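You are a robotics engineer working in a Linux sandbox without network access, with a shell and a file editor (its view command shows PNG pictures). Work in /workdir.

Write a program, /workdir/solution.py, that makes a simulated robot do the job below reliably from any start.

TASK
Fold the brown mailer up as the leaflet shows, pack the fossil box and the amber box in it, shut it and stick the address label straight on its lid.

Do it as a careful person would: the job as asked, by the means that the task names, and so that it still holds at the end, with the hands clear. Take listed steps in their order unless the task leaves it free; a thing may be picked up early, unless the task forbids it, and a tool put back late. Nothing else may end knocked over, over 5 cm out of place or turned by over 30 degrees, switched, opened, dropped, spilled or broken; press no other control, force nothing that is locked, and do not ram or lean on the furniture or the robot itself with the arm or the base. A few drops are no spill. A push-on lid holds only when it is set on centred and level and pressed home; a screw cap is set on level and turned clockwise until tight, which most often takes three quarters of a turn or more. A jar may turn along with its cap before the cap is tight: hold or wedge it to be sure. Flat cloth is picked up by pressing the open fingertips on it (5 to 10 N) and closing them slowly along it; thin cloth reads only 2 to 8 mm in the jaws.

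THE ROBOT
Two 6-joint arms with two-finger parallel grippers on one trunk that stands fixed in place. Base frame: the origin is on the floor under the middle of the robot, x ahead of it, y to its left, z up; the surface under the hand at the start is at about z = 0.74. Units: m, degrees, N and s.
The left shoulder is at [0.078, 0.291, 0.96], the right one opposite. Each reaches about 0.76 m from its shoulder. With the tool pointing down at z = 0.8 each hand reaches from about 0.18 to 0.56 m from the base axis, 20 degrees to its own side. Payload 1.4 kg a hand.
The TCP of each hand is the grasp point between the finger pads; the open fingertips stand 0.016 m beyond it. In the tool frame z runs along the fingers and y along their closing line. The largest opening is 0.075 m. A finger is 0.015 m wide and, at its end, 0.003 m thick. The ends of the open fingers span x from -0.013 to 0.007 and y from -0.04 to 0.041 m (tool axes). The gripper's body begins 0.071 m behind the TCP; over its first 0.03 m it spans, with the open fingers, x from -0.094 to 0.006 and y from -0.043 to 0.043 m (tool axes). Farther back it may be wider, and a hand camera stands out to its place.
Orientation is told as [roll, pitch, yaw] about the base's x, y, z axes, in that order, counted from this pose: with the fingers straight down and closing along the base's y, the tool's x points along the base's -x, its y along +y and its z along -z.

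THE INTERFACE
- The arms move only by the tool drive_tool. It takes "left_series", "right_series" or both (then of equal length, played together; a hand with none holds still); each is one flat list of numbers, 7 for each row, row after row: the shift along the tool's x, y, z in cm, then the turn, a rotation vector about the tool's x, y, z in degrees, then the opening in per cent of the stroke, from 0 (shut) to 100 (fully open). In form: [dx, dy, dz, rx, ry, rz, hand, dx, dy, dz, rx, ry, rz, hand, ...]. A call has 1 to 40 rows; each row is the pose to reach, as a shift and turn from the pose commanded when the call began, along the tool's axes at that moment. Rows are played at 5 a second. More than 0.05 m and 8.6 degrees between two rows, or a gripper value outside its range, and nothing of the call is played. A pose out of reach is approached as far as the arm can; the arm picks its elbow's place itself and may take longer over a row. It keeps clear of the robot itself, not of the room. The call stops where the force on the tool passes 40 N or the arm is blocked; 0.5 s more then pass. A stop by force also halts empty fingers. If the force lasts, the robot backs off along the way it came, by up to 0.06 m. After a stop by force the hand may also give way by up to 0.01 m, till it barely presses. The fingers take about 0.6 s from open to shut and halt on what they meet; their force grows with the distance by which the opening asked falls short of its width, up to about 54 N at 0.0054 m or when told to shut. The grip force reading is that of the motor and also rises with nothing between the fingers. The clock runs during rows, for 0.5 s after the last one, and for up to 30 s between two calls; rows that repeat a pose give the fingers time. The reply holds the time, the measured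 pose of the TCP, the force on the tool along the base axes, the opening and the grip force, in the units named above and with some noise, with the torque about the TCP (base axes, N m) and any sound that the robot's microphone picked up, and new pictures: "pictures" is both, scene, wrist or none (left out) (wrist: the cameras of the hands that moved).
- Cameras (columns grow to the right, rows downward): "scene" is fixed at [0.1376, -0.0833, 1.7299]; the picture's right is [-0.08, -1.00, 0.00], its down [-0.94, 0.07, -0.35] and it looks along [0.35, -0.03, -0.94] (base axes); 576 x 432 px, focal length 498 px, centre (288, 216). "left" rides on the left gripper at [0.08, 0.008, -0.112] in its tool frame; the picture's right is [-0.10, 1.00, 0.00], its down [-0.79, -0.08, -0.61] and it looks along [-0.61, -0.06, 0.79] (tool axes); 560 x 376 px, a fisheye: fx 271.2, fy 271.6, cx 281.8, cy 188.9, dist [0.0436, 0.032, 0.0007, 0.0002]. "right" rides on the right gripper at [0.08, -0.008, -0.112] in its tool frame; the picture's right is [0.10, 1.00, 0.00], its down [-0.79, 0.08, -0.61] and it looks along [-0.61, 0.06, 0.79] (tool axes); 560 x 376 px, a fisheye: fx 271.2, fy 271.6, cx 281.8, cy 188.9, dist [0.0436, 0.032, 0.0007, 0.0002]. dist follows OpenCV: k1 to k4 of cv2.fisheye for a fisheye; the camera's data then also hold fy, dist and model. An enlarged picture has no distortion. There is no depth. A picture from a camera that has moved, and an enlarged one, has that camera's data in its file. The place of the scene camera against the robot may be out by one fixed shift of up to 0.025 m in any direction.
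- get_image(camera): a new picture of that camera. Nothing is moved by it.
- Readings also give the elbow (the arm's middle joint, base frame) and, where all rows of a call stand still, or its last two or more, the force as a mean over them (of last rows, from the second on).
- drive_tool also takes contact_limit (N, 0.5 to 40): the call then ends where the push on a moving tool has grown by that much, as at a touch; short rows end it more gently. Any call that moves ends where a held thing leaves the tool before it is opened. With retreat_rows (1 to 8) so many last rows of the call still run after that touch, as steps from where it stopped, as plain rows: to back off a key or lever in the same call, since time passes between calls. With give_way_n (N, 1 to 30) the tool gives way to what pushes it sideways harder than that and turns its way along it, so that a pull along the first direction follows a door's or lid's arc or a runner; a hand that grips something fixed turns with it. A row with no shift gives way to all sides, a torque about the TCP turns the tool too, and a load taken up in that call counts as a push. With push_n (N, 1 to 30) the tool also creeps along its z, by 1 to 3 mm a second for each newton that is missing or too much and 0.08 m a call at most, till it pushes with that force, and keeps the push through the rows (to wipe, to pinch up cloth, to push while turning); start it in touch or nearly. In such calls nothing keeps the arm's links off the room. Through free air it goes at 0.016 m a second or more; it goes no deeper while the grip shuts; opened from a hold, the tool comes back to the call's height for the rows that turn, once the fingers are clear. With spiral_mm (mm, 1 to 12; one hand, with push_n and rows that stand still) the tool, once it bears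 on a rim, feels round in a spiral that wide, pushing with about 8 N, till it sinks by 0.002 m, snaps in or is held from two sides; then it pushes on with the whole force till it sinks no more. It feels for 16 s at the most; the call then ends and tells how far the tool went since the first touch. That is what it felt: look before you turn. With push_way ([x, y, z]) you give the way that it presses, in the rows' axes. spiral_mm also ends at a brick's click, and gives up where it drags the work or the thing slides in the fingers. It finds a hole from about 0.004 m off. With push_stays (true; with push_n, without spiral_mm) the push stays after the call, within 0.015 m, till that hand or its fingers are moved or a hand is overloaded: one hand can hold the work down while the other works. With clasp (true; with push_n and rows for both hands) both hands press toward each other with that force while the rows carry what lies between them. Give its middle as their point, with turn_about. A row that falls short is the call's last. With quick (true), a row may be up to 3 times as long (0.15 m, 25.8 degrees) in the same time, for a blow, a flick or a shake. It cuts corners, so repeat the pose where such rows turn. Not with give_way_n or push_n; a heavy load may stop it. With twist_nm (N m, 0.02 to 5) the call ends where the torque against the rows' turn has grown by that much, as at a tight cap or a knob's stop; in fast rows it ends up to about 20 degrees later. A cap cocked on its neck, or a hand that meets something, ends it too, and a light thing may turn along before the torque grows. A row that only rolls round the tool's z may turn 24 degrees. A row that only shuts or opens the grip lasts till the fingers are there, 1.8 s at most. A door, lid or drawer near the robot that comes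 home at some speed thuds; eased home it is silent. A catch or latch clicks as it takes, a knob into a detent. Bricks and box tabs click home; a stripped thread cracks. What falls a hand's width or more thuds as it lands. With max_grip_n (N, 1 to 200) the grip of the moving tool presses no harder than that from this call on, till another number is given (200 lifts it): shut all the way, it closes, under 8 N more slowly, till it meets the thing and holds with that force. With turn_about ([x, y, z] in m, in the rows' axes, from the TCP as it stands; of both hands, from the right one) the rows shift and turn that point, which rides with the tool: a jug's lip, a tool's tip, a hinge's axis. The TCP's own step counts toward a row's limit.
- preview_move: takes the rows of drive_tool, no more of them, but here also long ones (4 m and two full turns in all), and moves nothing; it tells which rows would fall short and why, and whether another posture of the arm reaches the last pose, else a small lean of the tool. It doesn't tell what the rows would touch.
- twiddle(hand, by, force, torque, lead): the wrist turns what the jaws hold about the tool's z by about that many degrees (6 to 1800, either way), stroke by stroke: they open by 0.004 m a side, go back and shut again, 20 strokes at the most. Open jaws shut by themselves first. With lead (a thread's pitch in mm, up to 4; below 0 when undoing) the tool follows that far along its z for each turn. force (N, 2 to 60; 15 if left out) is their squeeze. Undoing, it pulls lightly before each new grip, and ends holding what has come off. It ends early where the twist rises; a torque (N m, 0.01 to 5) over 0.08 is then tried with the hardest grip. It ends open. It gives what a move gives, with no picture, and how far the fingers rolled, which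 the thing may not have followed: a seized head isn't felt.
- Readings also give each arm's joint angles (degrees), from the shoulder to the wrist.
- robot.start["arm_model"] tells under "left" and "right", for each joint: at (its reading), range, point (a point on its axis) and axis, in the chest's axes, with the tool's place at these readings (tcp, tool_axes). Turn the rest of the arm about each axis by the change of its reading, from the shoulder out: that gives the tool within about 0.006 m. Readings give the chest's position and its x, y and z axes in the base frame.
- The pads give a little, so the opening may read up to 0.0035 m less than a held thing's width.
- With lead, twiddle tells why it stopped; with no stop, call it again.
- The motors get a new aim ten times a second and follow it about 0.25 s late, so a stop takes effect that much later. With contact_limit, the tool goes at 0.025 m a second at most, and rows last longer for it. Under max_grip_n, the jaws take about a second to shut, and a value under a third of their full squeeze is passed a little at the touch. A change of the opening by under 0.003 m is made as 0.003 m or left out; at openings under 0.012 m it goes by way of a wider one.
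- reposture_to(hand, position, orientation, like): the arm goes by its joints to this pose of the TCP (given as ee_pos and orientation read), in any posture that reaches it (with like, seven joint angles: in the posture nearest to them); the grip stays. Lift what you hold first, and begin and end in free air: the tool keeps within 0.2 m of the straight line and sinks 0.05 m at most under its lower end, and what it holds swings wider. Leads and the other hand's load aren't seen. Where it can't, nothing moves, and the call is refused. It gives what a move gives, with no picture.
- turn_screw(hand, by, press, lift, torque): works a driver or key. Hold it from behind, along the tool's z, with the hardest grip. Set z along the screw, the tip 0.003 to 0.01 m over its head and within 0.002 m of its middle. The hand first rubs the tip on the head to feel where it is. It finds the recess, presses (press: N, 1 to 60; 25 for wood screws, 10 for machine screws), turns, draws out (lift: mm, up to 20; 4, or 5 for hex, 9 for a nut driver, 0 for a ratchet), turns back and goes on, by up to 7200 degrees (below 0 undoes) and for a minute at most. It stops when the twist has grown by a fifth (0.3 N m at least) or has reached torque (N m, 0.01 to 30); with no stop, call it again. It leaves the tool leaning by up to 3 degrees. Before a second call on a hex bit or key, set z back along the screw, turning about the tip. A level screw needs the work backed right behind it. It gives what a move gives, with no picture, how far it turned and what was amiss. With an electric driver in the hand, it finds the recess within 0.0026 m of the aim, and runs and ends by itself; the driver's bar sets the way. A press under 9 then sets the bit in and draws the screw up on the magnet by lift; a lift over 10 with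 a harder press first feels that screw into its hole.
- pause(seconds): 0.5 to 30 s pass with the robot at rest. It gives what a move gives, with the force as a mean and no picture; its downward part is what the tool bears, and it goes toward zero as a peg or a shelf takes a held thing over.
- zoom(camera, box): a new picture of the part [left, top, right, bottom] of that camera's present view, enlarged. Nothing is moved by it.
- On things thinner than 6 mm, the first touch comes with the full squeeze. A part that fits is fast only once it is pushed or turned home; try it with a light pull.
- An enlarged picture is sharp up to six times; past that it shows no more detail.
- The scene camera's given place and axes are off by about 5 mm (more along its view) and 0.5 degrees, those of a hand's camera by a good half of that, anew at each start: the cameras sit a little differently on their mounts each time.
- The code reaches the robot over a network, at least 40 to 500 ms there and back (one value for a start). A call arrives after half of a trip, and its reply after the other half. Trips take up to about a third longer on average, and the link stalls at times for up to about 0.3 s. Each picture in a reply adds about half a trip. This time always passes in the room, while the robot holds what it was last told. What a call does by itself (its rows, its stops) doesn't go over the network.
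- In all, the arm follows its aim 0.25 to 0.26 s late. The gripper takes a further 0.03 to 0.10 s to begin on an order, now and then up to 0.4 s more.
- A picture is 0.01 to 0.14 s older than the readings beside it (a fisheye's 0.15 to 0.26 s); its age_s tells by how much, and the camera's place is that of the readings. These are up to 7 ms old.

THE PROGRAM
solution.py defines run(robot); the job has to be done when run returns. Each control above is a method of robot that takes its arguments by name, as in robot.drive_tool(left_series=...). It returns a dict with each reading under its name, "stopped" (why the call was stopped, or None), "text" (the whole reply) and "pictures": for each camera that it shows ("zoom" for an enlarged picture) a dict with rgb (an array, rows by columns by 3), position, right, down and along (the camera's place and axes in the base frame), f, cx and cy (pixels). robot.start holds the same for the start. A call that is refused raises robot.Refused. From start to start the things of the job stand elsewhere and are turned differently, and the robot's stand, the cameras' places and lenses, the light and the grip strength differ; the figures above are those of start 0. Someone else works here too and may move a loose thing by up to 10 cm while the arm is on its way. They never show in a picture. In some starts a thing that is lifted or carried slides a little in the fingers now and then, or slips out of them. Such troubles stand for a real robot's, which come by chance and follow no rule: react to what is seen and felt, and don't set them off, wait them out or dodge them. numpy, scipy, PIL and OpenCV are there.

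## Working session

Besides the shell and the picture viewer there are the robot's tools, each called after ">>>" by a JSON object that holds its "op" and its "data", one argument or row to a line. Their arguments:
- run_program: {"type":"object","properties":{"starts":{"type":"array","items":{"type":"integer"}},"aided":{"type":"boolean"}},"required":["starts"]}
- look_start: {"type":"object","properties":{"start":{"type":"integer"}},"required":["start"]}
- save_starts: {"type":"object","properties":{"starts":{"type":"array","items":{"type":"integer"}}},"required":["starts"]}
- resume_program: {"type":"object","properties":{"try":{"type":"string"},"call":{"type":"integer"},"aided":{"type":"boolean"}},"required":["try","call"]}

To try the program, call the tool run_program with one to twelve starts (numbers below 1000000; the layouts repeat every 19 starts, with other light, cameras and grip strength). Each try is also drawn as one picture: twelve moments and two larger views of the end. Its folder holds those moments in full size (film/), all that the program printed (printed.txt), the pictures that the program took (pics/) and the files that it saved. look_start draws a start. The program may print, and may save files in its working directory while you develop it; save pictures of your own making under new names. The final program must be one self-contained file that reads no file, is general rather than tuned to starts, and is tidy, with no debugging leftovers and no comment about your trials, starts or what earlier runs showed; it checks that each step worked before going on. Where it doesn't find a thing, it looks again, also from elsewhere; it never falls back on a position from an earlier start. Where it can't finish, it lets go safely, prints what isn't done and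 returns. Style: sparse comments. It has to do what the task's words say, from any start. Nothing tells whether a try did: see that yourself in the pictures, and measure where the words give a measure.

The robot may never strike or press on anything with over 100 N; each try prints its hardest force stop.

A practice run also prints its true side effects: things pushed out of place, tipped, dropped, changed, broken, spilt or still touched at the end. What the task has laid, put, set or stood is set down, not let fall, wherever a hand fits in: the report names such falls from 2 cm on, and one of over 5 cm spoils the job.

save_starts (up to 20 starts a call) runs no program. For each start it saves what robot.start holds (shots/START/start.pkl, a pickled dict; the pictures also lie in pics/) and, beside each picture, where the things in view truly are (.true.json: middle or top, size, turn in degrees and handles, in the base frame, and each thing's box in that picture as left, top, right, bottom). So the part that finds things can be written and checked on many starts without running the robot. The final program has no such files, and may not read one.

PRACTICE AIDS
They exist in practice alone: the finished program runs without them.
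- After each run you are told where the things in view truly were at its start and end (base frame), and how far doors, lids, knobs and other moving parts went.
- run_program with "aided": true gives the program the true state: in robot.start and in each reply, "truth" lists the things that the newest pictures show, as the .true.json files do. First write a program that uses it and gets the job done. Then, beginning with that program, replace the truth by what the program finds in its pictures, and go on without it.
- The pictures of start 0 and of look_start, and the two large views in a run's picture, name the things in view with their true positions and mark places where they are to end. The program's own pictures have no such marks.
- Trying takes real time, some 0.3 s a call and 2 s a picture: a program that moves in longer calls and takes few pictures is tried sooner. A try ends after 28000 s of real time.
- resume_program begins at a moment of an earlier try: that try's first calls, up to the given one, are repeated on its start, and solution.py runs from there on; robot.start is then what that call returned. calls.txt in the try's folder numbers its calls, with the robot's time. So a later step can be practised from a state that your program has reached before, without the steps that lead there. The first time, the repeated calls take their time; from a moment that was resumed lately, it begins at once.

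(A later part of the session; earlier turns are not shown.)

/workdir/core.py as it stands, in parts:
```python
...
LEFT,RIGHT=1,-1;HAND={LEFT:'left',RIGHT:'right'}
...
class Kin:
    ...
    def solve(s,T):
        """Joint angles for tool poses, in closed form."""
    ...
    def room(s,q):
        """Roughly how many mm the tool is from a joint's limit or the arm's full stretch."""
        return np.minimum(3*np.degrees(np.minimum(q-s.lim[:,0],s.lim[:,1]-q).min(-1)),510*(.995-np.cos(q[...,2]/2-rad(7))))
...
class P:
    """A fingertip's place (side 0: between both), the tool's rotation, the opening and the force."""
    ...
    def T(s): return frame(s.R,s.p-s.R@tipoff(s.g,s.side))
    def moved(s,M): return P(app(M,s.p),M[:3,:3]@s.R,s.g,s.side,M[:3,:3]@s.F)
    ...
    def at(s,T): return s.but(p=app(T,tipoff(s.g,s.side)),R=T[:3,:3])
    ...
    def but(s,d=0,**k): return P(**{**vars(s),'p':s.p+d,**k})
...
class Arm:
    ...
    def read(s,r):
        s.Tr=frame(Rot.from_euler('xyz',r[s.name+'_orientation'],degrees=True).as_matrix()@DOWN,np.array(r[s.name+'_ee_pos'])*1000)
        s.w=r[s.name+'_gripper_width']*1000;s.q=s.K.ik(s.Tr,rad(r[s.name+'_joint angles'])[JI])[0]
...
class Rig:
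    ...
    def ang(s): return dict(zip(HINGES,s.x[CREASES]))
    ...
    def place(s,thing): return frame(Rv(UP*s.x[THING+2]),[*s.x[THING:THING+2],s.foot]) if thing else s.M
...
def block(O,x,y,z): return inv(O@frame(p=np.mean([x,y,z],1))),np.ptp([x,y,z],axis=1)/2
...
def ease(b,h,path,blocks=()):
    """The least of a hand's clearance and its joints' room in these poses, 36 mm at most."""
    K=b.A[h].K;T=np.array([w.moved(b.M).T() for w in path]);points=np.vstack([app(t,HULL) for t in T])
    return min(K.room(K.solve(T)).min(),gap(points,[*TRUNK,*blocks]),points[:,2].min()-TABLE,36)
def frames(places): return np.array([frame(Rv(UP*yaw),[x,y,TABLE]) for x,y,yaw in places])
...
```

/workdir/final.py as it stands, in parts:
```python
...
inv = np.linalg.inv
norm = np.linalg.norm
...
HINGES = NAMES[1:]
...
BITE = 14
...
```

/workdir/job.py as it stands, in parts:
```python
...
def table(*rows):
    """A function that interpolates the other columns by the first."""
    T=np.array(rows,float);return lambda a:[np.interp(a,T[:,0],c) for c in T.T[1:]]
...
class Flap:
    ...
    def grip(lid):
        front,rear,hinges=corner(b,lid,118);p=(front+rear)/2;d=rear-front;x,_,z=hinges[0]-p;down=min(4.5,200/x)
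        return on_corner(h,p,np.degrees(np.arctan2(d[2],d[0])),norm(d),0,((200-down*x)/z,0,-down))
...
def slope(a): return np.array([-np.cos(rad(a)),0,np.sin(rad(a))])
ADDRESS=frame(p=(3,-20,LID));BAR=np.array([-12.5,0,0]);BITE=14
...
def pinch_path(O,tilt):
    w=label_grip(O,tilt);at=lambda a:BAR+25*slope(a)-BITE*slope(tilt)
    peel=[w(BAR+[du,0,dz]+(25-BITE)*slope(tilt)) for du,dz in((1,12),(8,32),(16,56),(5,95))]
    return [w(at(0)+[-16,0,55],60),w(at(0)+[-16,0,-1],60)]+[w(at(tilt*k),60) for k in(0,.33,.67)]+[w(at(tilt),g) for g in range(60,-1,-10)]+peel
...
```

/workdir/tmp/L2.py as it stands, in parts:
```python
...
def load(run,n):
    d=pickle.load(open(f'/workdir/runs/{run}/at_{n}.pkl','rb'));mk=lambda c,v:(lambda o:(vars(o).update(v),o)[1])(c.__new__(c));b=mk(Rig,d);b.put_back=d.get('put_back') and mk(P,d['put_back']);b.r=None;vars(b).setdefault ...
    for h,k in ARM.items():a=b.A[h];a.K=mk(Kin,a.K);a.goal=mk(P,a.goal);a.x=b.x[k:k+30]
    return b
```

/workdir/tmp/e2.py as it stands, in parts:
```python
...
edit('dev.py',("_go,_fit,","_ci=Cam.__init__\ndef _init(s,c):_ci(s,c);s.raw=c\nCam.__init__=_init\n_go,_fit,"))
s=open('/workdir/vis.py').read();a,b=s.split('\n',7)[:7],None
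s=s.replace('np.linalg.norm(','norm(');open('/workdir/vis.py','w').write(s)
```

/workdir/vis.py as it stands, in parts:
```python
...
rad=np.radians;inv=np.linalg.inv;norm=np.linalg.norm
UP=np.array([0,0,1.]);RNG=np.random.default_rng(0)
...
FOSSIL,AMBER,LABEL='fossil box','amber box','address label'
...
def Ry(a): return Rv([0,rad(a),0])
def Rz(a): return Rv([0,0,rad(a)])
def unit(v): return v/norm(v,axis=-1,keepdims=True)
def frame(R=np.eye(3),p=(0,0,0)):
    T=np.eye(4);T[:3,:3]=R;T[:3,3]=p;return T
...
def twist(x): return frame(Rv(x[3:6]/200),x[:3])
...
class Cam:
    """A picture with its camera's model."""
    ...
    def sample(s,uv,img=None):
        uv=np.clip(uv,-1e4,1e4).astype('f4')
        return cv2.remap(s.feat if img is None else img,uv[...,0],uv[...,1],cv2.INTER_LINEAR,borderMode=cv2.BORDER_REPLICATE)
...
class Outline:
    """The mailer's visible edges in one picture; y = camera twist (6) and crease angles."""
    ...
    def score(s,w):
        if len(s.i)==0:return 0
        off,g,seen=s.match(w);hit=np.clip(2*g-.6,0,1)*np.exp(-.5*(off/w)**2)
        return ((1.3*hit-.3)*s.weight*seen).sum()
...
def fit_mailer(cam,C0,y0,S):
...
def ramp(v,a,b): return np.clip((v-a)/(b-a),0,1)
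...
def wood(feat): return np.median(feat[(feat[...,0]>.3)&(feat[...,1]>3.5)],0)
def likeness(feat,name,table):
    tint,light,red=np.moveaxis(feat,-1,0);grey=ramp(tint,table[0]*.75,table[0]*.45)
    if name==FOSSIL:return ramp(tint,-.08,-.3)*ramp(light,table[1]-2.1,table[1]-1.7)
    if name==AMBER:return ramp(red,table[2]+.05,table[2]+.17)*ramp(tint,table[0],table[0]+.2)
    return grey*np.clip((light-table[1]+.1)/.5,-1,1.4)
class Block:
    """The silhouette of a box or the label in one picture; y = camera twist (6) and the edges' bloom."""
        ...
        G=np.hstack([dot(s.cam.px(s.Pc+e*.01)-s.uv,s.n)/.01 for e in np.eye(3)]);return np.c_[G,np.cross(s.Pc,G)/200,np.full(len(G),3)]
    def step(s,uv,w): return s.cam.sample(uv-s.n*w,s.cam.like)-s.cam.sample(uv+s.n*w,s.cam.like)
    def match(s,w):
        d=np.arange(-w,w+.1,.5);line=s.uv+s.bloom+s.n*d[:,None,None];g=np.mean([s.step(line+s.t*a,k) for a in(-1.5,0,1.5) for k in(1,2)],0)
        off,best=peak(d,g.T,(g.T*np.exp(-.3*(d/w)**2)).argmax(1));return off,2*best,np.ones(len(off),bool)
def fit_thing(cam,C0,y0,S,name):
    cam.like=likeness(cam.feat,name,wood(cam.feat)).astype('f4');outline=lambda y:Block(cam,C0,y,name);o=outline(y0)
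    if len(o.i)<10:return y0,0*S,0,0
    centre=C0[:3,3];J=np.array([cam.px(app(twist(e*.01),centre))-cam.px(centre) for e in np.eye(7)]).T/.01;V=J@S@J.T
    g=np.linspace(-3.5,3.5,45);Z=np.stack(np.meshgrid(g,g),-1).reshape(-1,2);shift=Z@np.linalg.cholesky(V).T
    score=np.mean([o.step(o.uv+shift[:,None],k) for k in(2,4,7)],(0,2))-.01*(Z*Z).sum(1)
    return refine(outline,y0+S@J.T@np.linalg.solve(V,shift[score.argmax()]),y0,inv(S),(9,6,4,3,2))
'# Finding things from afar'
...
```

View /workdir/tmp/a.png

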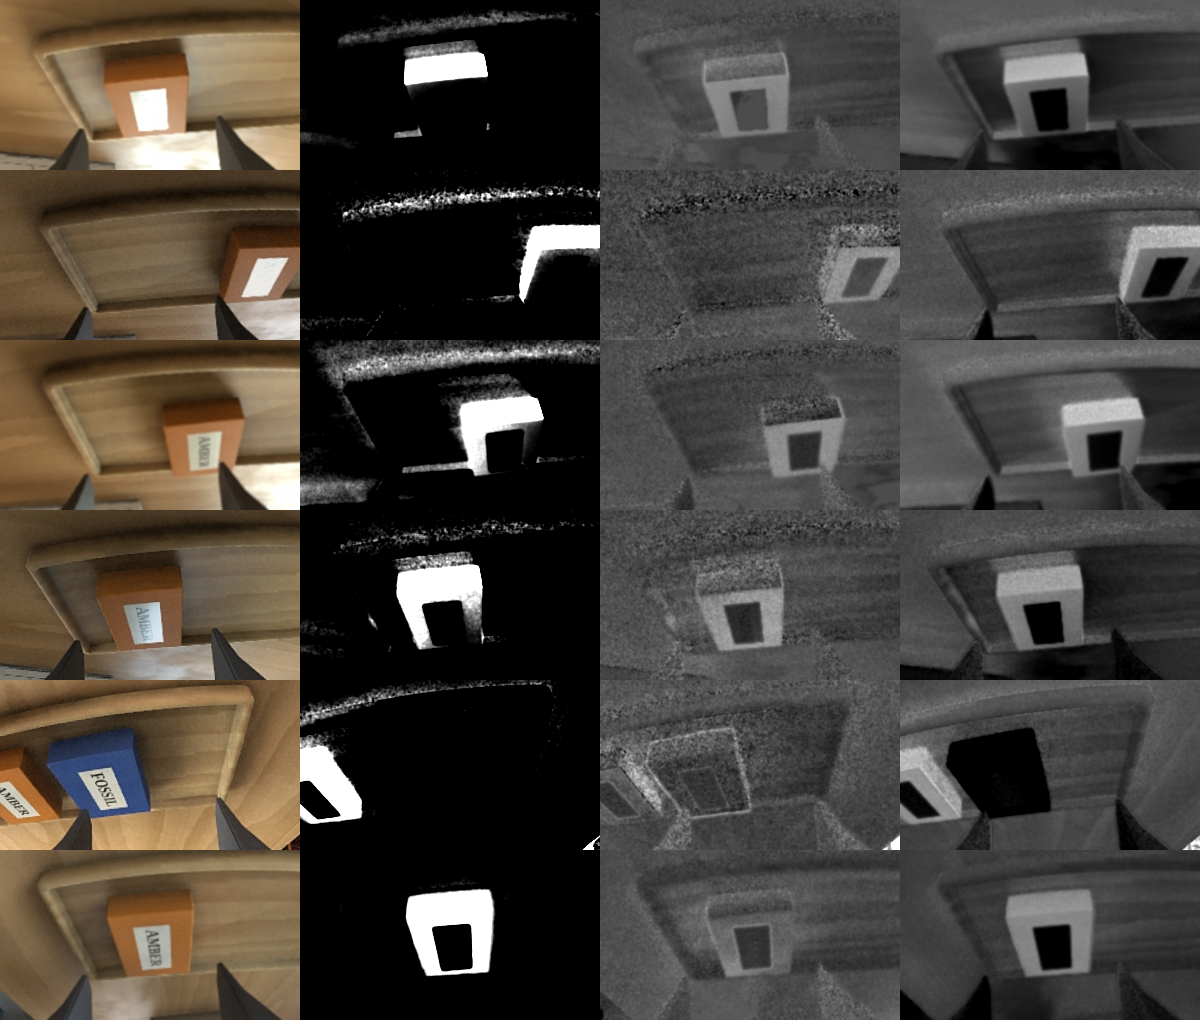

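```bash
cd /workdir; cat tmp/L2.py; cat > tmp/lr.py <<'E'
exec(open('tmp/L2.py').read())
import glob
b=load('101_start240',0)
b.x[:3]=0
K=b.A[RIGHT].K
print(np.degrees(K.lim).round())
seen=set()
for f in sorted(glob.glob('shots/*/pics/000_scene.true.json'),key=lambda f:int(f.split('/')[1])):
    n=int(f.split('/')[1])
    if n%19 in seen:continue
    t=json.load(open(f));t=t['things'] if isinstance(t,dict) else t
    L=[x for x in t if x['name']==LABEL]
    if not L:continue
    seen.add(n%19);L=L[0]
    O=frame(Rz(L['yaw']+90),[*np.array(L['centre'][:2])*1000,815]);feeder=block(frames([(*O[:2,3],rad(L['yaw']+90))])[0],(-14,105),(-60,60),(-50,75))
    path=lambda t:pinch_path(inv(b.M)@O,t)
    print(n%19,O[:2,3].round(),round(L['yaw']+90),[round(ease(b,RIGHT,path(t),[feeder])) for t in range(30,76,9)],max(range(30,76,9),key=lambda t:ease(b,RIGHT,path(t),[feeder])-t*.45))
    if n%19==8:
        for t in range(30,85,9):
            q=K.solve(np.array([w.moved(b.M).T() for w in path(t)]));print('   ',t,np.degrees(q[0]).round(),np.degrees(q[2]).round(),np.degrees(q[-1]).round(),K.room(q).round())
E
sed -i '1i import json' tmp/lr.py; python3 tmp/lr.py
```

```text
import pickle,glob,sys
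exec(''.join(open('/workdir/'+f).read() for f in('vis.py','core.py','job.py')))
np.set_printoptions(precision=1,suppress=True,linewidth=200)
def load(run,n):
    d=pickle.load(open(f'/workdir/runs/{run}/at_{n}.pkl','rb'));mk=lambda c,v:(lambda o:(vars(o).update(v),o)[1])(c.__new__(c));b=mk(Rig,d);b.put_back=d.get('put_back') and mk(P,d['put_back']);b.r=None;vars(b).setdefault('reserved',[]);vars(b).setdefault('carrying',set());b.parked={h:mk(P,w) if isinstance(w,dict) else w for h,w in vars(b).get('parked',{}).items()};vars(b).setdefault('places',{});b.eye=mk(Cam,d['eye']);b.A={h:mk(Arm,v) for h,v in d['A'].items()}
    for h,k in ARM.items():a=b.A[h];a.K=mk(Kin,a.K);a.goal=mk(P,a.goal);a.x=b.x[k:k+30]
    return b
[[-148.  173.]
 [ -88.  118.]
 [   2.  175.]
 [ -88.   88.]
 [   2.  178.]
 [-118.  118.]]
0 [ 471. -367.] 35 [36, 36, 36, 33, 30, 27] 30
1 [ 468. -306.] 34 [36, 36, 36, 33, 30, 27] 30
2 [ 432. -240.] 9 [19, 36, 36, 33, 30, 27] 39
3 [ 524. -320.] -35 [4, -6, -12, -14, -14, -11] 30
4 [ 345. -302.] -8 [-143, -25, -4, 12, 30, 27] 66
5 [ 451. -375.] 5 [36, 36, 36, 33, 30, 27] 30
6 [ 344. -268.] 21 [-34, -20, -6, 10, 27, 27] 66
7 [ 383. -359.] 7 [-5, 5, 23, 33, 30, 27] 57
8 [ 447. -294.] -34 [-18, -26, -29, -28, -25, -20] 30
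    30 [ 19.  -3. 156. -19. 134. 124.] [ 16.  17. 158. -42. 132. 121.] [ 18.  -8. 152. -12. 133. 122.] [-18. -18.  -9.  -9.  -8.  -7.  -9. -10. -11. -13. -14. -15. -15. -11.  -7. -13.]
    39 [ 16.  -5. 149.  -4. 126. 127.] [ 13.  11. 152. -24. 125. 124.] [ 14.  -9. 144.   5. 125. 125.] [-26. -26. -18. -17. -16. -15. -17. -18. -20. -21. -23. -24. -24. -20. -16. -22.]
    48 [ 12.  -3. 142.   9. 119. 128.] [  9.  10. 146.  -9. 117. 125.] [ 11.  -7. 136.  19. 118. 126.] [-29. -29. -21. -21. -20. -18. -19. -21. -23. -24. -26. -28. -27. -24. -20. -25.]
    57 [  8.  -0. 135.  20. 111. 127.] [  6.  11. 139.   4. 111. 125.] [  7.  -4. 127.  31. 111. 126.] [-28. -28. -22. -21. -20. -17. -19. -20. -22. -24. -25. -27. -27. -24. -21. -25.]
    66 [  5.   4. 127.  29. 105. 126.] [  3.  14. 131.  16. 104. 124.] [  4.   1. 118.  41. 104. 125.] [-25. -25. -19. -19. -17. -15. -16. -17. -19. -21. -22. -24. -23. -21. -18. -22.]
    75 [  2.   9. 120.  39.  99. 125.] [  0.  18. 123.  26.  98. 123.] [  1.   7. 109.  52.  98. 124.] [-20. -20. -15. -15. -13. -10. -12. -13. -14. -16. -17. -19. -18. -16. -14. -17.]
    84 [ -1.  16. 111.  48.  93. 123.] [ -2.  24. 114.  37.  93. 121.] [ -2.  14.  99.  62.  93. 122.] [-15. -15. -10.  -9.  -7.  -5.  -6.  -7.  -8. -10. -11. -12. -12. -10.  -8. -11.]
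9 [ 502. -253.] 40 [36, 36, 36, 33, 30, 27] 30
10 [ 397. -241.] 1 [-10, 10, 34, 33, 30, 27] 48
11 [ 415. -375.] 7 [23, 36, 36, 33, 30, 27] 39
12 [ 549. -262.] -7 [36, 36, 36, 33, 30, 27] 30
13 [ 393. -280.] 13 [6, 20, 36, 33, 30, 27] 48
14 [ 481. -313.] -24 [36, 29, 25, 24, 24, 26] 30
15 [ 444. -408.] 26 [36, 36, 36, 33, 30, 27] 30
16 [ 399. -413.] 28 [21, 32, 36, 33, 30, 27] 48
17 [ 411. -274.] 14 [18, 36, 36, 33, 30, 27] 39
18 [ 510. -305.] -14 [36, 36, 36, 33, 30, 27] 30
```

```bash
cd /workdir; cat > tmp/lr2.py <<'E'
import json
exec(open('tmp/L2.py').read())
b=load('101_start240',0)
b.x[:3]=0
K=b.A[RIGHT].K
SK=[0]
def label_grip(O,tilt): return lambda p,g=0:P(p,Ry(tilt)@Rz(SK[0])@np.c_[[0,1,0],UP,[1,0,0]],g,-1).moved(O)
for (x,y,yaw) in ((447,-294,-34),(524,-320,-35),(481,-313,-24),(345,-302,-8),(400,-300,-40),(350,-260,-35),(550,-400,-40)):
    O=frame(Rz(yaw),[x,y,815]);feeder=block(frames([(x,y,rad(yaw))])[0],(-14,105),(-60,60),(-50,75))
    path=lambda t:pinch_path(inv(b.M)@O,t);print(x,y,yaw)
    for SK[0] in (-30,-20,-10,0,10,20,30):print('   ',SK[0],[round(ease(b,RIGHT,path(t),[feeder])) for t in range(30,76,9)])
print('lay')
for (x,y,yaw) in ((407,19,20),(380,-40,-8),(400,0,0),(400,0,-15),(366,-17,25),(430,0,10),(360,20,0)):
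    b.x[:3]=x,y,rad(yaw);out=[]
    for SK[0] in (-30,-20,-10,0,10,20,30):
        tilt=48;grip=label_grip(ADDRESS,tilt);at=lambda far,middle,z=0:grip([37.5,0,z]+25*slope(tilt*far)+25*slope(tilt*middle)+(25-BITE)*slope(tilt))
        out.append(round(ease(b,RIGHT,[at(1,1,60),at(1,1),at(0,0),at(0,0).but([-40,0,25])])))
    print(x,y,yaw,out)
E
python3 tmp/lr2.py
```

```text
447 -294 -34
    -30 [-184, -160, -137, -118, -100, -84]
    -20 [-119, -108, -96, -84, -72, -60]
    -10 [-60, -62, -59, -54, -47, -39]
    0 [-18, -26, -29, -28, -25, -20]
    10 [10, 1, -5, -7, -6, -4]
    20 [18, 20, 14, 11, 9, 10]
    30 [-3, 14, 13, 14, 15, 12]
524 -320 -35
    -30 [-131, -118, -105, -93, -80, -68]
    -20 [-68, -70, -67, -61, -54, -46]
    -10 [-24, -33, -36, -35, -32, -27]
    0 [4, -6, -12, -14, -14, -11]
    10 [23, 13, 6, 3, 1, 2]
    20 [24, 24, 20, 16, 13, 12]
    30 [14, 14, 13, 14, 15, 12]
481 -313 -24
    -30 [-68, -66, -60, -52, -44, -34]
    -20 [-17, -23, -24, -21, -17, -11]
    -10 [15, 7, 4, 4, 6, 9]
    0 [36, 29, 25, 24, 24, 26]
    10 [34, 32, 31, 28, 27, 24]
    20 [24, 24, 22, 22, 20, 19]
    30 [14, 14, 13, 14, 15, 12]
345 -302 -8
    -30 [-48, -38, -27, -16, -7, 3]
    -20 [-44, -23, -6, 11, 28, 24]
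    -10 [-97, -23, -8, 10, 29, 26]
    0 [-143, -25, -4, 12, 30, 27]
    10 [-54, -27, -5, 11, 24, 24]
    20 [-43, -29, -10, 4, 20, 19]
    30 [-29, -19, -10, 7, 15, 12]
400 -300 -40
    -30 [-146, -183, -176, -150, -127, -106]
    -20 [-184, -161, -137, -117, -100, -83]
    -10 [-123, -110, -98, -85, -73, -61]
    0 [-64, -64, -61, -56, -49, -41]
    10 [-20, -27, -30, -29, -26, -22]
    20 [-11, -2, -5, -7, -7, -5]
    30 [-66, -5, 7, 11, 9, 9]
350 -260 -35
    -30 [-106, -149, -185, -174, -147, -123]
    -20 [-154, -186, -172, -145, -121, -100]
    -10 [-183, -158, -133, -112, -94, -77]
    0 [-123, -107, -92, -79, -66, -54]
    10 [-59, -58, -54, -47, -40, -32]
    20 [-88, -43, -21, -19, -15, -11]
    30 [-218, -62, -39, -28, -16, -4]
550 -400 -40
    -30 [-86, -83, -77, -69, -60, -61]
    -20 [-34, -41, -42, -40, -35, -29]
    -10 [-1, -10, -15, -16, -15, -12]
    0 [21, 11, 5, 2, 2, 3]
    10 [34, 27, 20, 17, 15, 15]
    20 [24, 24, 22, 22, 20, 19]
    30 [14, 14, 13, 14, 15, 12]
lay
407 19 20 [-56, -20, 6, 27, 36, 36, 36]
380 -40 -8 [-178, -168, -132, -97, -65, -40, -20]
400 0 0 [-166, -127, -91, -59, -33, -13, 1]
400 0 -15 [-172, -176, -168, -135, -103, -76, -54]
366 -17 25 [-40, -4, 24, 26, 29, 36, 36]
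430 0 10 [-93, -54, -23, 0, 19, 33, 36]
360 20 0 [-178, -159, -123, -89, -60, -36, -18]
```

```bash
cd /workdir; cat > tmp/of.py <<'E'
import json
exec(open('tmp/L2.py').read())
def pic(f):
    c=json.load(open(f+'.json'));c['rgb']=cv2.imread(f+'.png')[...,::-1].copy();return Cam(c)
def ofit(f,place,ang,sd,cs=(12,12,12,8,8,8),n=2):
    cam=pic(f);C0=inv(cam.T)@frames([(place[0],place[1],rad(place[2]))])[0]
    y0=np.r_[np.zeros(6),[ang.get(k,0) for k in HINGES]];S=np.diag(np.r_[cs,[sd.get(k,2) for k in HINGES]]**2.)
    y,H,hits,share=fit_mailer(cam,C0,y0,S);o=Outline(cam,C0,y)
    print(f.split('/')[-1],hits,round(share,2),round(o.score(2),1),y[:6],{k:round(a) for k,a in zip(HINGES,y[6:]) if k in sd})
    im=cam.rgb[...,::-1].copy();im=cv2.resize(im,None,fx=2,fy=2,interpolation=cv2.INTER_CUBIC)
    for u in o.uv:cv2.circle(im,tuple(int(v) for v in u*2+1),1,(0,255,0),-1)
    return im
if __name__=='__main__':
    A=dict(front=90,back=86,earFR=80,earBR=87,earBL=-8,lid=3,wingR=5);sd=dict(topR=8,outerR=3,innerR=3,back=4,earFR=4,earBR=4);ims=[]
    for f in('257_zoom','256_right','260_right','270_zoom','275_right','304_right'):
        for top in(15,0):
            im=ofit('runs/103_start1032/pics/'+f,(471,65,-23),{**A,'topR':top},sd,(8,8,8,3,3,3) if 'zoom' in f else (9,9,9,8,8,8))
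            if f in('270_zoom','275_right'):ims.append(im[200:700,500:1100] if 'zoom' in f else im[0:500,300:900])
    cv2.imwrite('tmp/a.png',np.vstack([np.hstack(ims[:2]),np.hstack(ims[2:])]))
    A=dict(front=89.5,back=89.5,lid=60,tuck=74,wingL=90,wingR=90,**{k+s:v for k,v in dict(outer=89.6,top=82,inner=98,earF=90,earB=90).items() for s in 'LR'})
    for f,pl in(('503_zoom',(375,-10,26)),('515_zoom',(370,-13,33)),('539_zoom',(366,-17,42))):ofit('runs/103_start1018/pics/'+f,pl,A,dict(lid=10,tuck=15),(14,14,10,3,3,12))
E
python3 tmp/of.py
```

```text
257_zoom 248 0.78 159.1 [ 2.3  4.7 -0.3 -2.8  1.7 -2.8] {'back': 86, 'earFR': 80, 'earBR': 90, 'outerR': -1, 'topR': 12, 'innerR': 0}
257_zoom 253 0.8 167.6 [ 1.9  4.5 -0.3 -2.8  1.8 -2.8] {'back': 86, 'earFR': 80, 'earBR': 90, 'outerR': -1, 'topR': 1, 'innerR': 0}
256_right 157 0.53 99.3 [ -4.6  -1.1 -12.   -0.4   0.1   4.9] {'back': 85, 'earFR': 78, 'earBR': 87, 'outerR': 0, 'topR': 3, 'innerR': -2}
256_right 161 0.54 99.9 [ -5.9  -3.  -11.2  -2.4   1.3   4.4] {'back': 84, 'earFR': 79, 'earBR': 88, 'outerR': 0, 'topR': 0, 'innerR': 0}
260_right 189 0.61 131.6 [ -2.9  -0.2 -11.7  -0.7  -0.3   4.7] {'back': 87, 'earFR': 81, 'earBR': 89, 'outerR': -1, 'topR': 4, 'innerR': -1}
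260_right 186 0.6 132.2 [ -3.   -0.  -11.6  -0.5  -0.2   4.6] {'back': 86, 'earFR': 80, 'earBR': 89, 'outerR': 0, 'topR': 1, 'innerR': 0}
270_zoom 265 0.79 175.3 [ 1.6  4.5 -0.1 -2.9  1.8 -1.9] {'back': 86, 'earFR': 80, 'earBR': 90, 'outerR': -1, 'topR': 6, 'innerR': -1}
270_zoom 266 0.78 178.1 [ 2.   4.   0.1 -3.   1.7 -1.9] {'back': 86, 'earFR': 80, 'earBR': 90, 'outerR': 0, 'topR': 1, 'innerR': 0}
275_right 181 0.57 134.0 [ -3.5  -1.8 -13.7  -1.2   0.8   4.5] {'back': 86, 'earFR': 80, 'earBR': 88, 'outerR': -1, 'topR': 7, 'innerR': -1}
275_right 193 0.61 136.9 [ -3.1  -2.5 -12.6  -1.2   0.8   4.9] {'back': 86, 'earFR': 81, 'earBR': 88, 'outerR': 0, 'topR': 0, 'innerR': 0}
304_right 186 0.58 131.1 [ -2.   -2.8 -14.2  -1.3  -0.8   5.5] {'back': 85, 'earFR': 80, 'earBR': 88, 'outerR': 0, 'topR': 4, 'innerR': -2}
304_right 173 0.55 124.1 [ -1.6  -1.2 -13.5   0.2  -1.3   6.7] {'back': 86, 'earFR': 81, 'earBR': 89, 'outerR': 0, 'topR': 1, 'innerR': 0}
503_zoom 169 0.46 83.4 [ -3.3  -2.2   1.    0.8  -0.2 -10.1] {'lid': 62, 'tuck': 74}
515_zoom 174 0.48 86.6 [-4.   1.4  0.7  0.1 -0.4 -5.3] {'lid': 60, 'tuck': 65}
539_zoom 180 0.49 81.0 [-5.6  5.7  3.1 -0.5  0.7  1.3] {'lid': 57, 'tuck': 71}
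```

View /workdir/tmp/a.png

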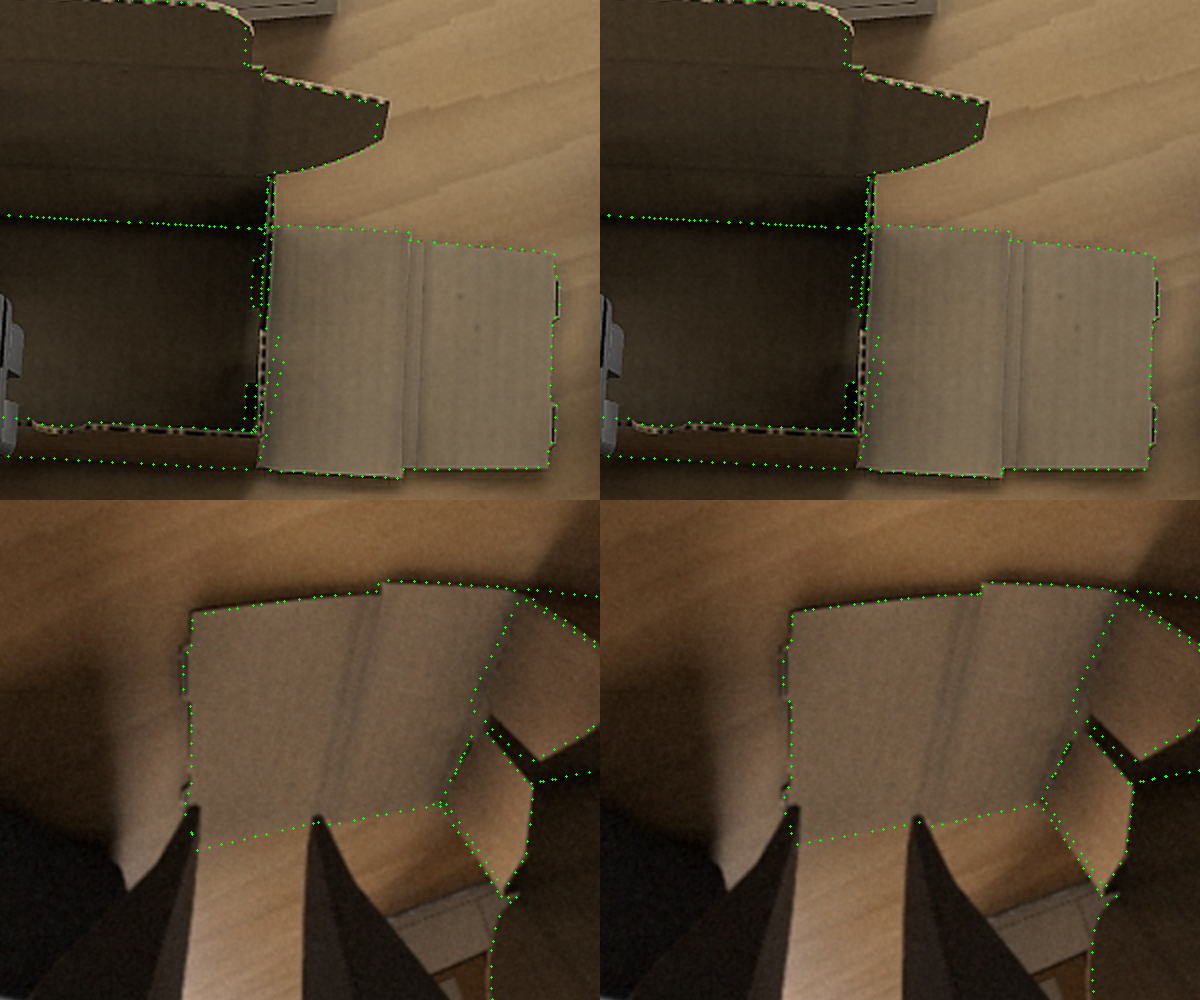

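```bash
cd /workdir
cat > tmp/am3.py <<'E'
exec(open('tmp/of.py').read().split("if __name__")[0])
import os
old=likeness
def new(feat,name,table):
    tint,light,red=np.moveaxis(feat,-1,0)
    if name==AMBER:return ramp(red,table[2]-.08,table[2]+.3)*1.6*ramp(tint,table[0]*.3,table[0]*.6)
    if name==FOSSIL:return ramp(tint,.05,-.25)*ramp(light,table[1]-2.1,table[1]-1.7)
    return old(feat,name,table)
if not os.path.exists('tmp/things.pkl'):
    D=[]
    for f in sorted(glob.glob('runs/101_*/fit_*.pkl')+glob.glob('runs/094_*/fit_*.pkl')):
        d=pickle.load(open(f,'rb'))
        if d[5] in (AMBER,FOSSIL):D.append((f,d))
    pickle.dump(D,open('tmp/things.pkl','wb'))
D=pickle.load(open('tmp/things.pkl','rb'));R={}
for f,(raw,C0,y0,S,y,name) in D:
    out=[]
    for likeness in(old,new):
        y,H,hits,share=fit_thing(Cam(raw),C0,y0,S,name);out.append((share,(twist(y)@C0)[:3,3]))
    d=norm(np.cross(out[0][1]-out[1][1],unit(out[0][1])))
    R.setdefault((name,'wrist' if raw.get('dist') else 'scene'),[]).append((out[0][0],out[1][0],d))
    if abs(out[0][0]-out[1][0])>.2 or d>3 or out[1][0]<.45:print(f[5:-4],name,'w' if raw.get('dist') else 's',round(out[0][0],2),round(out[1][0],2),round(d,1))
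np.set_printoptions(precision=2)
for k,v in R.items():print(k,len(v),np.percentile(v,[5,25,50,90],axis=0).T.tolist().__repr__()[:0],np.percentile(v,[5,25,50,90],axis=0).T.ravel())
E
python3 tmp/am3.py
```

```text
Traceback (most recent call last):
  File "/workdir/tmp/am3.py", line 21, in <module>
    R.setdefault((name,'wrist' if raw.get('dist') else 'scene'),[]).append((out[0][0],out[1][0],d))
                                  ~~~~~~~^^^^^^^^
ValueError: The truth value of an array with more than one element is ambiguous. Use a.any() or a.all()
```

```bash
cd /workdir; sed -i "s/raw.get('dist')/raw.get('model')=='fisheye'/g" tmp/am3.py; python3 tmp/am3.py
```

```text
094_start200/fit_021 amber box w 0.8 0.78 3.5
094_start200/fit_395 amber box w 0.35 0.37 0.8
094_start210/fit_016 amber box s 0.44 0.75 23.2
094_start210/fit_396 amber box w 0.27 0.37 1.0
094_start210/fit_400 amber box s 0.36 0.44 22.4
094_start210/fit_403 amber box w 0.31 0.53 3.7
094_start210/fit_406 amber box w 0.41 0.47 3.2
094_start211/fit_016 fossil box w 0.62 0.62 6.5
094_start211/fit_380 amber box w 0.23 0.3 4.1
094_start22/fit_014 fossil box s 0.39 0.71 5.2
094_start22/fit_020 amber box s 0.22 0.7 1.5
094_start22/fit_023 amber box w 0.93 0.38 25.0
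094_start22/fit_329 amber box w 0.69 0.91 1.3
094_start22/fit_331 amber box w 0.71 0.93 1.0
094_start22/fit_343 amber box w 0.22 0.35 0.5
094_start22/fit_347 amber box s 0.14 0.14 1.5
094_start221/fit_399 amber box w 0.22 0.32 0.2
094_start226/fit_445 amber box w 0.29 0.32 0.6
094_start227/fit_021 amber box w 0.7 0.97 0.9
094_start227/fit_358 amber box w 0.75 0.97 0.8
094_start227/fit_360 amber box w 0.73 1.0 0.7
094_start227/fit_372 amber box w 0.21 0.32 2.0
094_start227/fit_378 amber box w 0.47 0.47 17.2
094_start228/fit_405 amber box w 0.33 0.34 0.2
094_start229/fit_408 amber box w 0.25 0.45 2.3
094_start230/fit_016 fossil box w 0.66 0.64 5.9
094_start230/fit_021 amber box w 0.69 0.71 4.9
094_start230/fit_362 fossil box w 0.67 0.64 5.7
094_start230/fit_402 amber box w 0.25 0.31 0.7
094_start231/fit_317 amber box w 0.74 0.97 0.3
094_start231/fit_319 amber box w 0.29 0.29 0.2
094_start231/fit_329 amber box w 0.74 0.99 0.2
101_start240/fit_398 amber box w 0.34 0.37 0.4
101_start241/fit_392 amber box w 0.36 0.36 0.5
101_start245/fit_380 amber box w 0.36 0.36 0.4
101_start246/fit_361 amber box w 0.29 0.37 1.0
101_start247/fit_373 amber box w 0.35 0.35 3.2
101_start248/fit_359 amber box w 0.23 0.33 0.1
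101_start249/fit_016 amber box s 0.55 0.93 2.3
101_start249/fit_377 amber box s 0.59 0.93 13.4
101_start249/fit_393 amber box w 0.34 0.36 2.6
101_start251/fit_369 amber box w 0.68 0.94 1.3
101_start251/fit_371 amber box w 0.76 0.97 0.3
101_start253/fit_368 amber box s 0.69 0.91 0.6
101_start253/fit_384 amber box w 0.31 0.35 0.4
101_start254/fit_016 amber box s 0.72 0.97 0.5
101_start254/fit_361 amber box s 0.74 0.95 0.2
101_start254/fit_377 amber box w 0.32 0.4 0.1
101_start256/fit_366 amber box w 0.63 0.84 0.6
101_start256/fit_378 amber box w 0.31 0.36 0.2
101_start257/fit_356 amber box w 0.37 0.37 0.6
('fossil box', 'wrist') 85  [0.51 0.57 0.92 1.   0.51 0.56 0.91 1.   0.01 0.03 0.04 0.14]
('amber box', 'wrist') 94  [0.24 0.38 0.72 0.91 0.32 0.47 0.81 0.98 0.16 0.33 0.58 2.74]
('fossil box', 'scene') 42  [0.65 0.86 0.97 1.   0.69 0.91 0.97 1.   0.01 0.03 0.04 0.2 ]
('amber box', 'scene') 47  [0.38 0.72 0.76 0.91 0.57 0.77 0.81 0.93 0.17 0.27 0.44 1.51]
```

```bash
cd /workdir; cat > tmp/am4.py <<'E'
exec(open('tmp/am3.py').read().split("D=pickle.load")[0])
D=dict(pickle.load(open('tmp/things.pkl','rb')));ims=[]
for k in('094_start22/fit_023','094_start210/fit_016','094_start210/fit_400','094_start227/fit_378','101_start249/fit_377','094_start231/fit_319'):
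    raw,C0,y0,S,y,name=D[f'runs/{k}.pkl'];im=cv2.resize(raw['rgb'][...,::-1],None,fx=2,fy=2);cam=Cam(raw)
    for likeness,col in((old,(255,0,0)),(new,(0,255,0))):
        y=fit_thing(cam,C0,y0,S,name)[0];uv=Block(cam,C0,y,name).uv
        for u in uv:cv2.circle(im,tuple(int(v) for v in u*2+1),1,col,-1)
    c=(uv.mean(0)*2).astype(int);im=cv2.copyMakeBorder(im,150,150,200,200,0);ims.append(im[c[1]:c[1]+300,c[0]:c[0]+400])
cv2.imwrite('tmp/a.png',np.vstack([np.hstack(ims[:3]),np.hstack(ims[3:])]))
# false positives: amber looked for where the fossil box is
for likeness in(old,new):
    s=[fit_thing(Cam(d[0]),d[1],d[2],d[3],AMBER)[3] for f,d in D.items() if d[5]==FOSSIL and f.startswith('runs/101')]
    print(np.sort(s)[::-1][:12].round(2).tolist(),len(s))
E
python3 tmp/am4.py
```

```text
[0.99, 0.95, 0.85, 0.83, 0.82, 0.82, 0.81, 0.81, 0.8, 0.78, 0.77, 0.74] 60
[0.95, 0.94, 0.92, 0.9, 0.86, 0.84, 0.8, 0.78, 0.78, 0.77, 0.76, 0.76] 60
```

View /workdir/tmp/a.png

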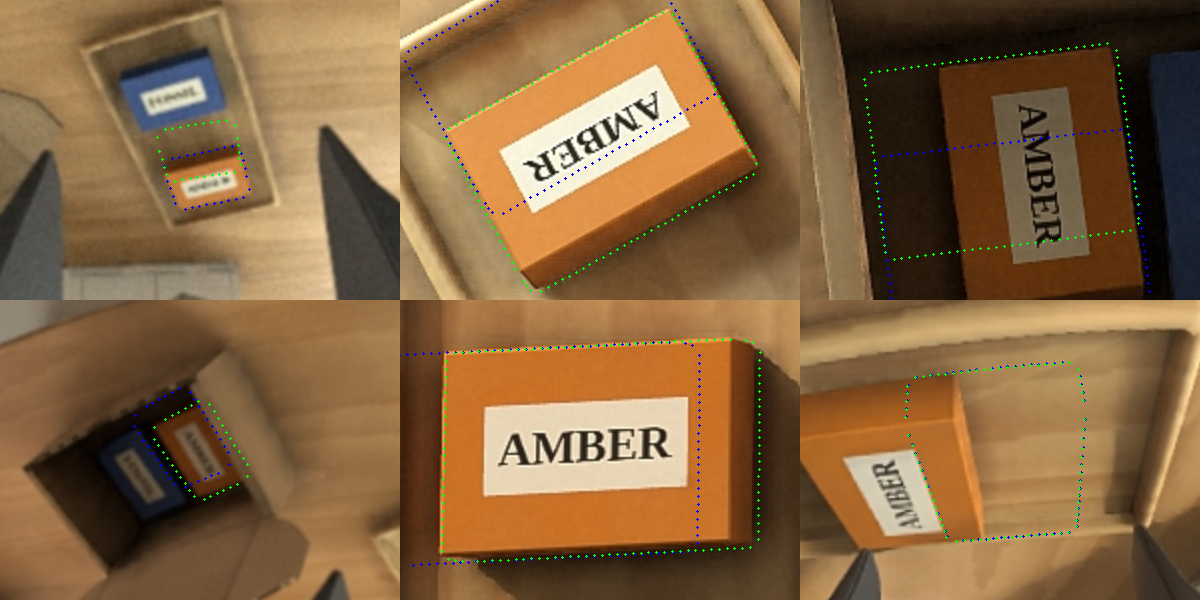

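```bash
cd /workdir; mkdir -p old/v103; cp vis.py core.py job.py old/v103/; python3 - <<'E'
from ed import edit
import inspect;print(inspect.getsource(edit))
E
python3 - <<'E'
s=open('/workdir/vis.py').read()
a="""    if name==FOSSIL:return ramp(tint,-.08,-.3)*ramp(light,table[1]-2.1,table[1]-1.7)
    if name==AMBER:return ramp(red,table[2]+.05,table[2]+.17)*ramp(tint,table[0],table[0]+.2)
"""
b="""    if name==FOSSIL:return ramp(tint,0,-.25)*ramp(light,table[1]-2.1,table[1]-1.7)
    if name==AMBER:return 1.6*ramp(red,table[2]-.03,table[2]+.3)*ramp(tint,table[0]*.3,table[0]*.6)
"""
assert a in s;s=s.replace(a,b)
a="""    def step(s,uv,w): return s.cam.sample(uv-s.n*w,s.cam.like)-s.cam.sample(uv+s.n*w,s.cam.like)
"""
b="""    def step(s,uv,w,like): return s.cam.sample(uv-s.n*w,like)-s.cam.sample(uv+s.n*w,like)
"""
assert a in s;s=s.replace(a,b)
a="s.step(line+s.t*a,k) for";b="s.step(line+s.t*a,k,s.cam.like) for"
assert a in s;s=s.replace(a,b)
a="""    score=np.mean([o.step(o.uv+shift[:,None],k) for k in(2,4,7)],(0,2))-.01*(Z*Z).sum(1)
"""
b="""    sticker=int(.5*np.ptp(o.uv,axis=0).min())*(name!=LABEL)|1;plain=cv2.morphologyEx(cam.like,cv2.MORPH_CLOSE,np.ones((sticker,sticker)))
    score=np.mean([o.step(o.uv+shift[:,None],k,plain) for k in(2,4,7,sticker/5+2)],(0,2))-.01*(Z*Z).sum(1)
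"""
assert a in s;s=s.replace(a,b)
open('/workdir/vis.py','w').write(s)
E
cat > tmp/am5.py <<'E'
exec(open('tmp/of.py').read().split("if __name__")[0])
O={};exec(open('old/v103/vis.py').read(),O)
D=pickle.load(open('tmp/things.pkl','rb'));R={}
S0=[d[3] for f,d in D if d[0].get('model')=='fisheye' and f.startswith('runs/101') and d[5]==AMBER][0]
for n in(412,414,415,423,425,436,447,459):
    f=f'runs/103_start1034/pics/{n}_left';raw=json.load(open(f+'.json'));raw['rgb']=cv2.imread(f+'.png')[...,::-1].copy()
    D.append((f+'.pkl',(raw,inv(Cam(raw).T)@frame(Rz(25),[513,251,745]),np.zeros(7),np.diag([12,12,12,6,6,8,.5])**2,0,AMBER)))
for f,(raw,C0,y0,S,y,name) in D:
    out=[]
    for G in(O,globals()):
        y,H,hits,share=G['fit_thing'](G['Cam'](raw),C0,y0,S,name);out.append((share,(twist(y)@C0)[:3,3]))
    d=norm(np.cross(out[0][1]-out[1][1],unit(out[0][1])));w=raw.get('model')=='fisheye'
    R.setdefault((name,w),[]).append((out[0][0],out[1][0],d))
    if out[0][0]-out[1][0]>.1 or d>3 or '1034' in f:print(f[5:-4],name,'sw'[w],round(out[0][0],2),round(out[1][0],2),round(d,1))
np.set_printoptions(precision=2)
for k,v in R.items():print(k,len(v),np.percentile(v,[5,25,50,90],axis=0).T.ravel())
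E
python3 tmp/am5.py; cat tmp/sp.py | head -30
```

```text
def edit(f,*pairs):
    s=open('/workdir/'+f).read()
    for a,b in pairs:
        if isinstance(a,tuple):i=s.index(a[0]);s=s[:i]+b+s[s.index(a[1],i+1):];continue
        assert s.count(a)==1,(s.count(a),a)
        s=s.replace(a,b)
    open('/workdir/'+f,'w').write(s)

094_start210/fit_016 amber box s 0.44 0.35 15.0
094_start210/fit_400 amber box s 0.36 0.32 5.6
094_start210/fit_406 amber box w 0.41 0.5 3.2
094_start211/fit_016 fossil box w 0.62 0.62 6.5
094_start211/fit_380 amber box w 0.23 0.3 4.1
094_start211/fit_386 amber box w 0.83 0.67 1.4
094_start22/fit_014 fossil box s 0.39 0.71 5.3
094_start22/fit_347 amber box s 0.14 0.33 17.6
094_start22/fit_350 amber box w 0.48 0.55 11.6
094_start221/fit_399 amber box w 0.22 0.14 9.4
094_start221/fit_403 amber box s 0.53 0.6 12.5
094_start226/fit_016 amber box s 0.73 0.41 25.3
094_start226/fit_429 amber box s 0.77 0.41 25.4
094_start227/fit_378 amber box w 0.47 0.44 14.9
094_start229/fit_412 amber box s 0.64 0.42 9.9
094_start230/fit_016 fossil box w 0.66 0.64 6.0
094_start230/fit_021 amber box w 0.69 0.76 4.9
094_start230/fit_362 fossil box w 0.67 0.64 5.8
094_start230/fit_402 amber box w 0.25 0.21 19.2
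101_start241/fit_016 amber box s 0.87 0.73 0.6
101_start247/fit_373 amber box w 0.35 0.35 3.2
101_start248/fit_363 amber box s 0.91 0.76 0.8
101_start249/fit_016 amber box s 0.55 0.64 16.2
101_start253/fit_016 amber box s 0.71 0.23 35.3
101_start253/fit_368 amber box s 0.69 0.57 11.2
101_start253/fit_384 amber box w 0.31 0.34 4.7
101_start254/fit_016 amber box s 0.72 0.62 15.4
101_start254/fit_361 amber box s 0.74 0.61 16.0
101_start256/fit_016 amber box s 0.73 0.65 11.3
101_start257/fit_340 amber box s 0.82 0.7 1.1
103_start1034/pics/412_left amber box w 0.46 0.57 11.0
103_start1034/pics/414_left amber box w 0.28 0.38 0.5
103_start1034/pics/415_left amber box w 0.26 0.37 0.5
103_start1034/pics/423_left amber box w 0.48 0.65 11.1
103_start1034/pics/425_left amber box w 0.28 0.38 0.8
103_start1034/pics/436_left amber box w 0.33 0.45 0.8
103_start1034/pics/447_left amber box w 0.27 0.37 0.7
103_start1034/pics/459_left amber box w 0.27 0.34 0.9
('fossil box', True) 85 [0.51 0.57 0.92 1.   0.5  0.57 0.92 1.   0.01 0.02 0.03 0.1 ]
('amber box', True) 102 [0.25 0.35 0.7  0.91 0.31 0.38 0.8  0.99 0.14 0.34 0.59 3.12]
('fossil box', False) 42 [0.65 0.86 0.97 1.   0.68 0.93 0.97 0.99 0.01 0.02 0.03 0.07]
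('amber box', False) 47 [ 0.38  0.72  0.76  0.91  0.33  0.63  0.8   0.89  0.19  0.31  0.57 16.1 ]
import sys,pickle,json,time,glob
sys.path.insert(0,'/workdir')
from vis import *
for k in range(19):
    s=pickle.load(open(f'shots/{k}/start.pkl','rb'));c=Cam(s['pictures']['scene']);T={}
    for f in glob.glob(f'/workdir/shots/{k}/pics/*.true.json'):
        for x in json.load(open(f))['things']:T[x['name']]=x
    o=[];t0=time.time()
    for n in('brown mailer',FOSSIL,AMBER,LABEL):
        r=spot_mailer(c,c.T) if n[0]=='b' else spot_thing(c,c.T,n);t=T[n]
        o.append('%.2f(%4.0f %4.0f %3.0f)'%(r[0],r[1]-t['centre'][0]*1000,r[2]-t['centre'][1]*1000,(r[3]-t['yaw']-90*(n in('brown mailer',LABEL))+90)%180-90))
    print(k,*o,round(time.time()-t0,1))
```

```bash
cd /workdir; cat > tmp/am6.py <<'E'
exec(open('tmp/am5.py').read().split("for f,(raw")[0])
D=dict(D);rows=[]
def lin(feat,name,table):
    tint,light,red=np.moveaxis(feat,-1,0)
    return np.clip((red-table[2]+.05)*np.exp((light-table[1])*.8)/.15,0,1.3)*ramp(tint,table[0]*.3,table[0]*.6)
for k in('103_start1034/pics/414_left','103_start1034/pics/412_left','101_start253/fit_016','094_start226/fit_016','101_start254/fit_361'):
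    raw,C0,y0,S,y,name=D[f'runs/{k}.pkl'];im=raw['rgb'][...,::-1].copy();cam=Cam(raw)
    y=fit_thing(cam,C0,y0,S,name)[0];uv=Block(cam,C0,y,name).uv
    for u in uv:cv2.circle(im,tuple(int(v+.5) for v in u),0,(0,255,0),-1)
    g=lambda v:np.dstack([np.clip(v*170,0,255).astype('u1')]*3);c=uv.mean(0).astype(int);r=int(np.ptp(uv,axis=0).max()*.8)
    rows.append(np.vstack([cv2.resize(cv2.copyMakeBorder(x,r,r,r,r,0)[c[1]:c[1]+2*r,c[0]:c[0]+2*r],(256,256)) for x in(im,g(cam.like),g(lin(cam.feat,name,wood(cam.feat))))]))
cv2.imwrite('tmp/a.png',np.hstack(rows))
E
python3 tmp/am6.py
```

```text
(no output)
```

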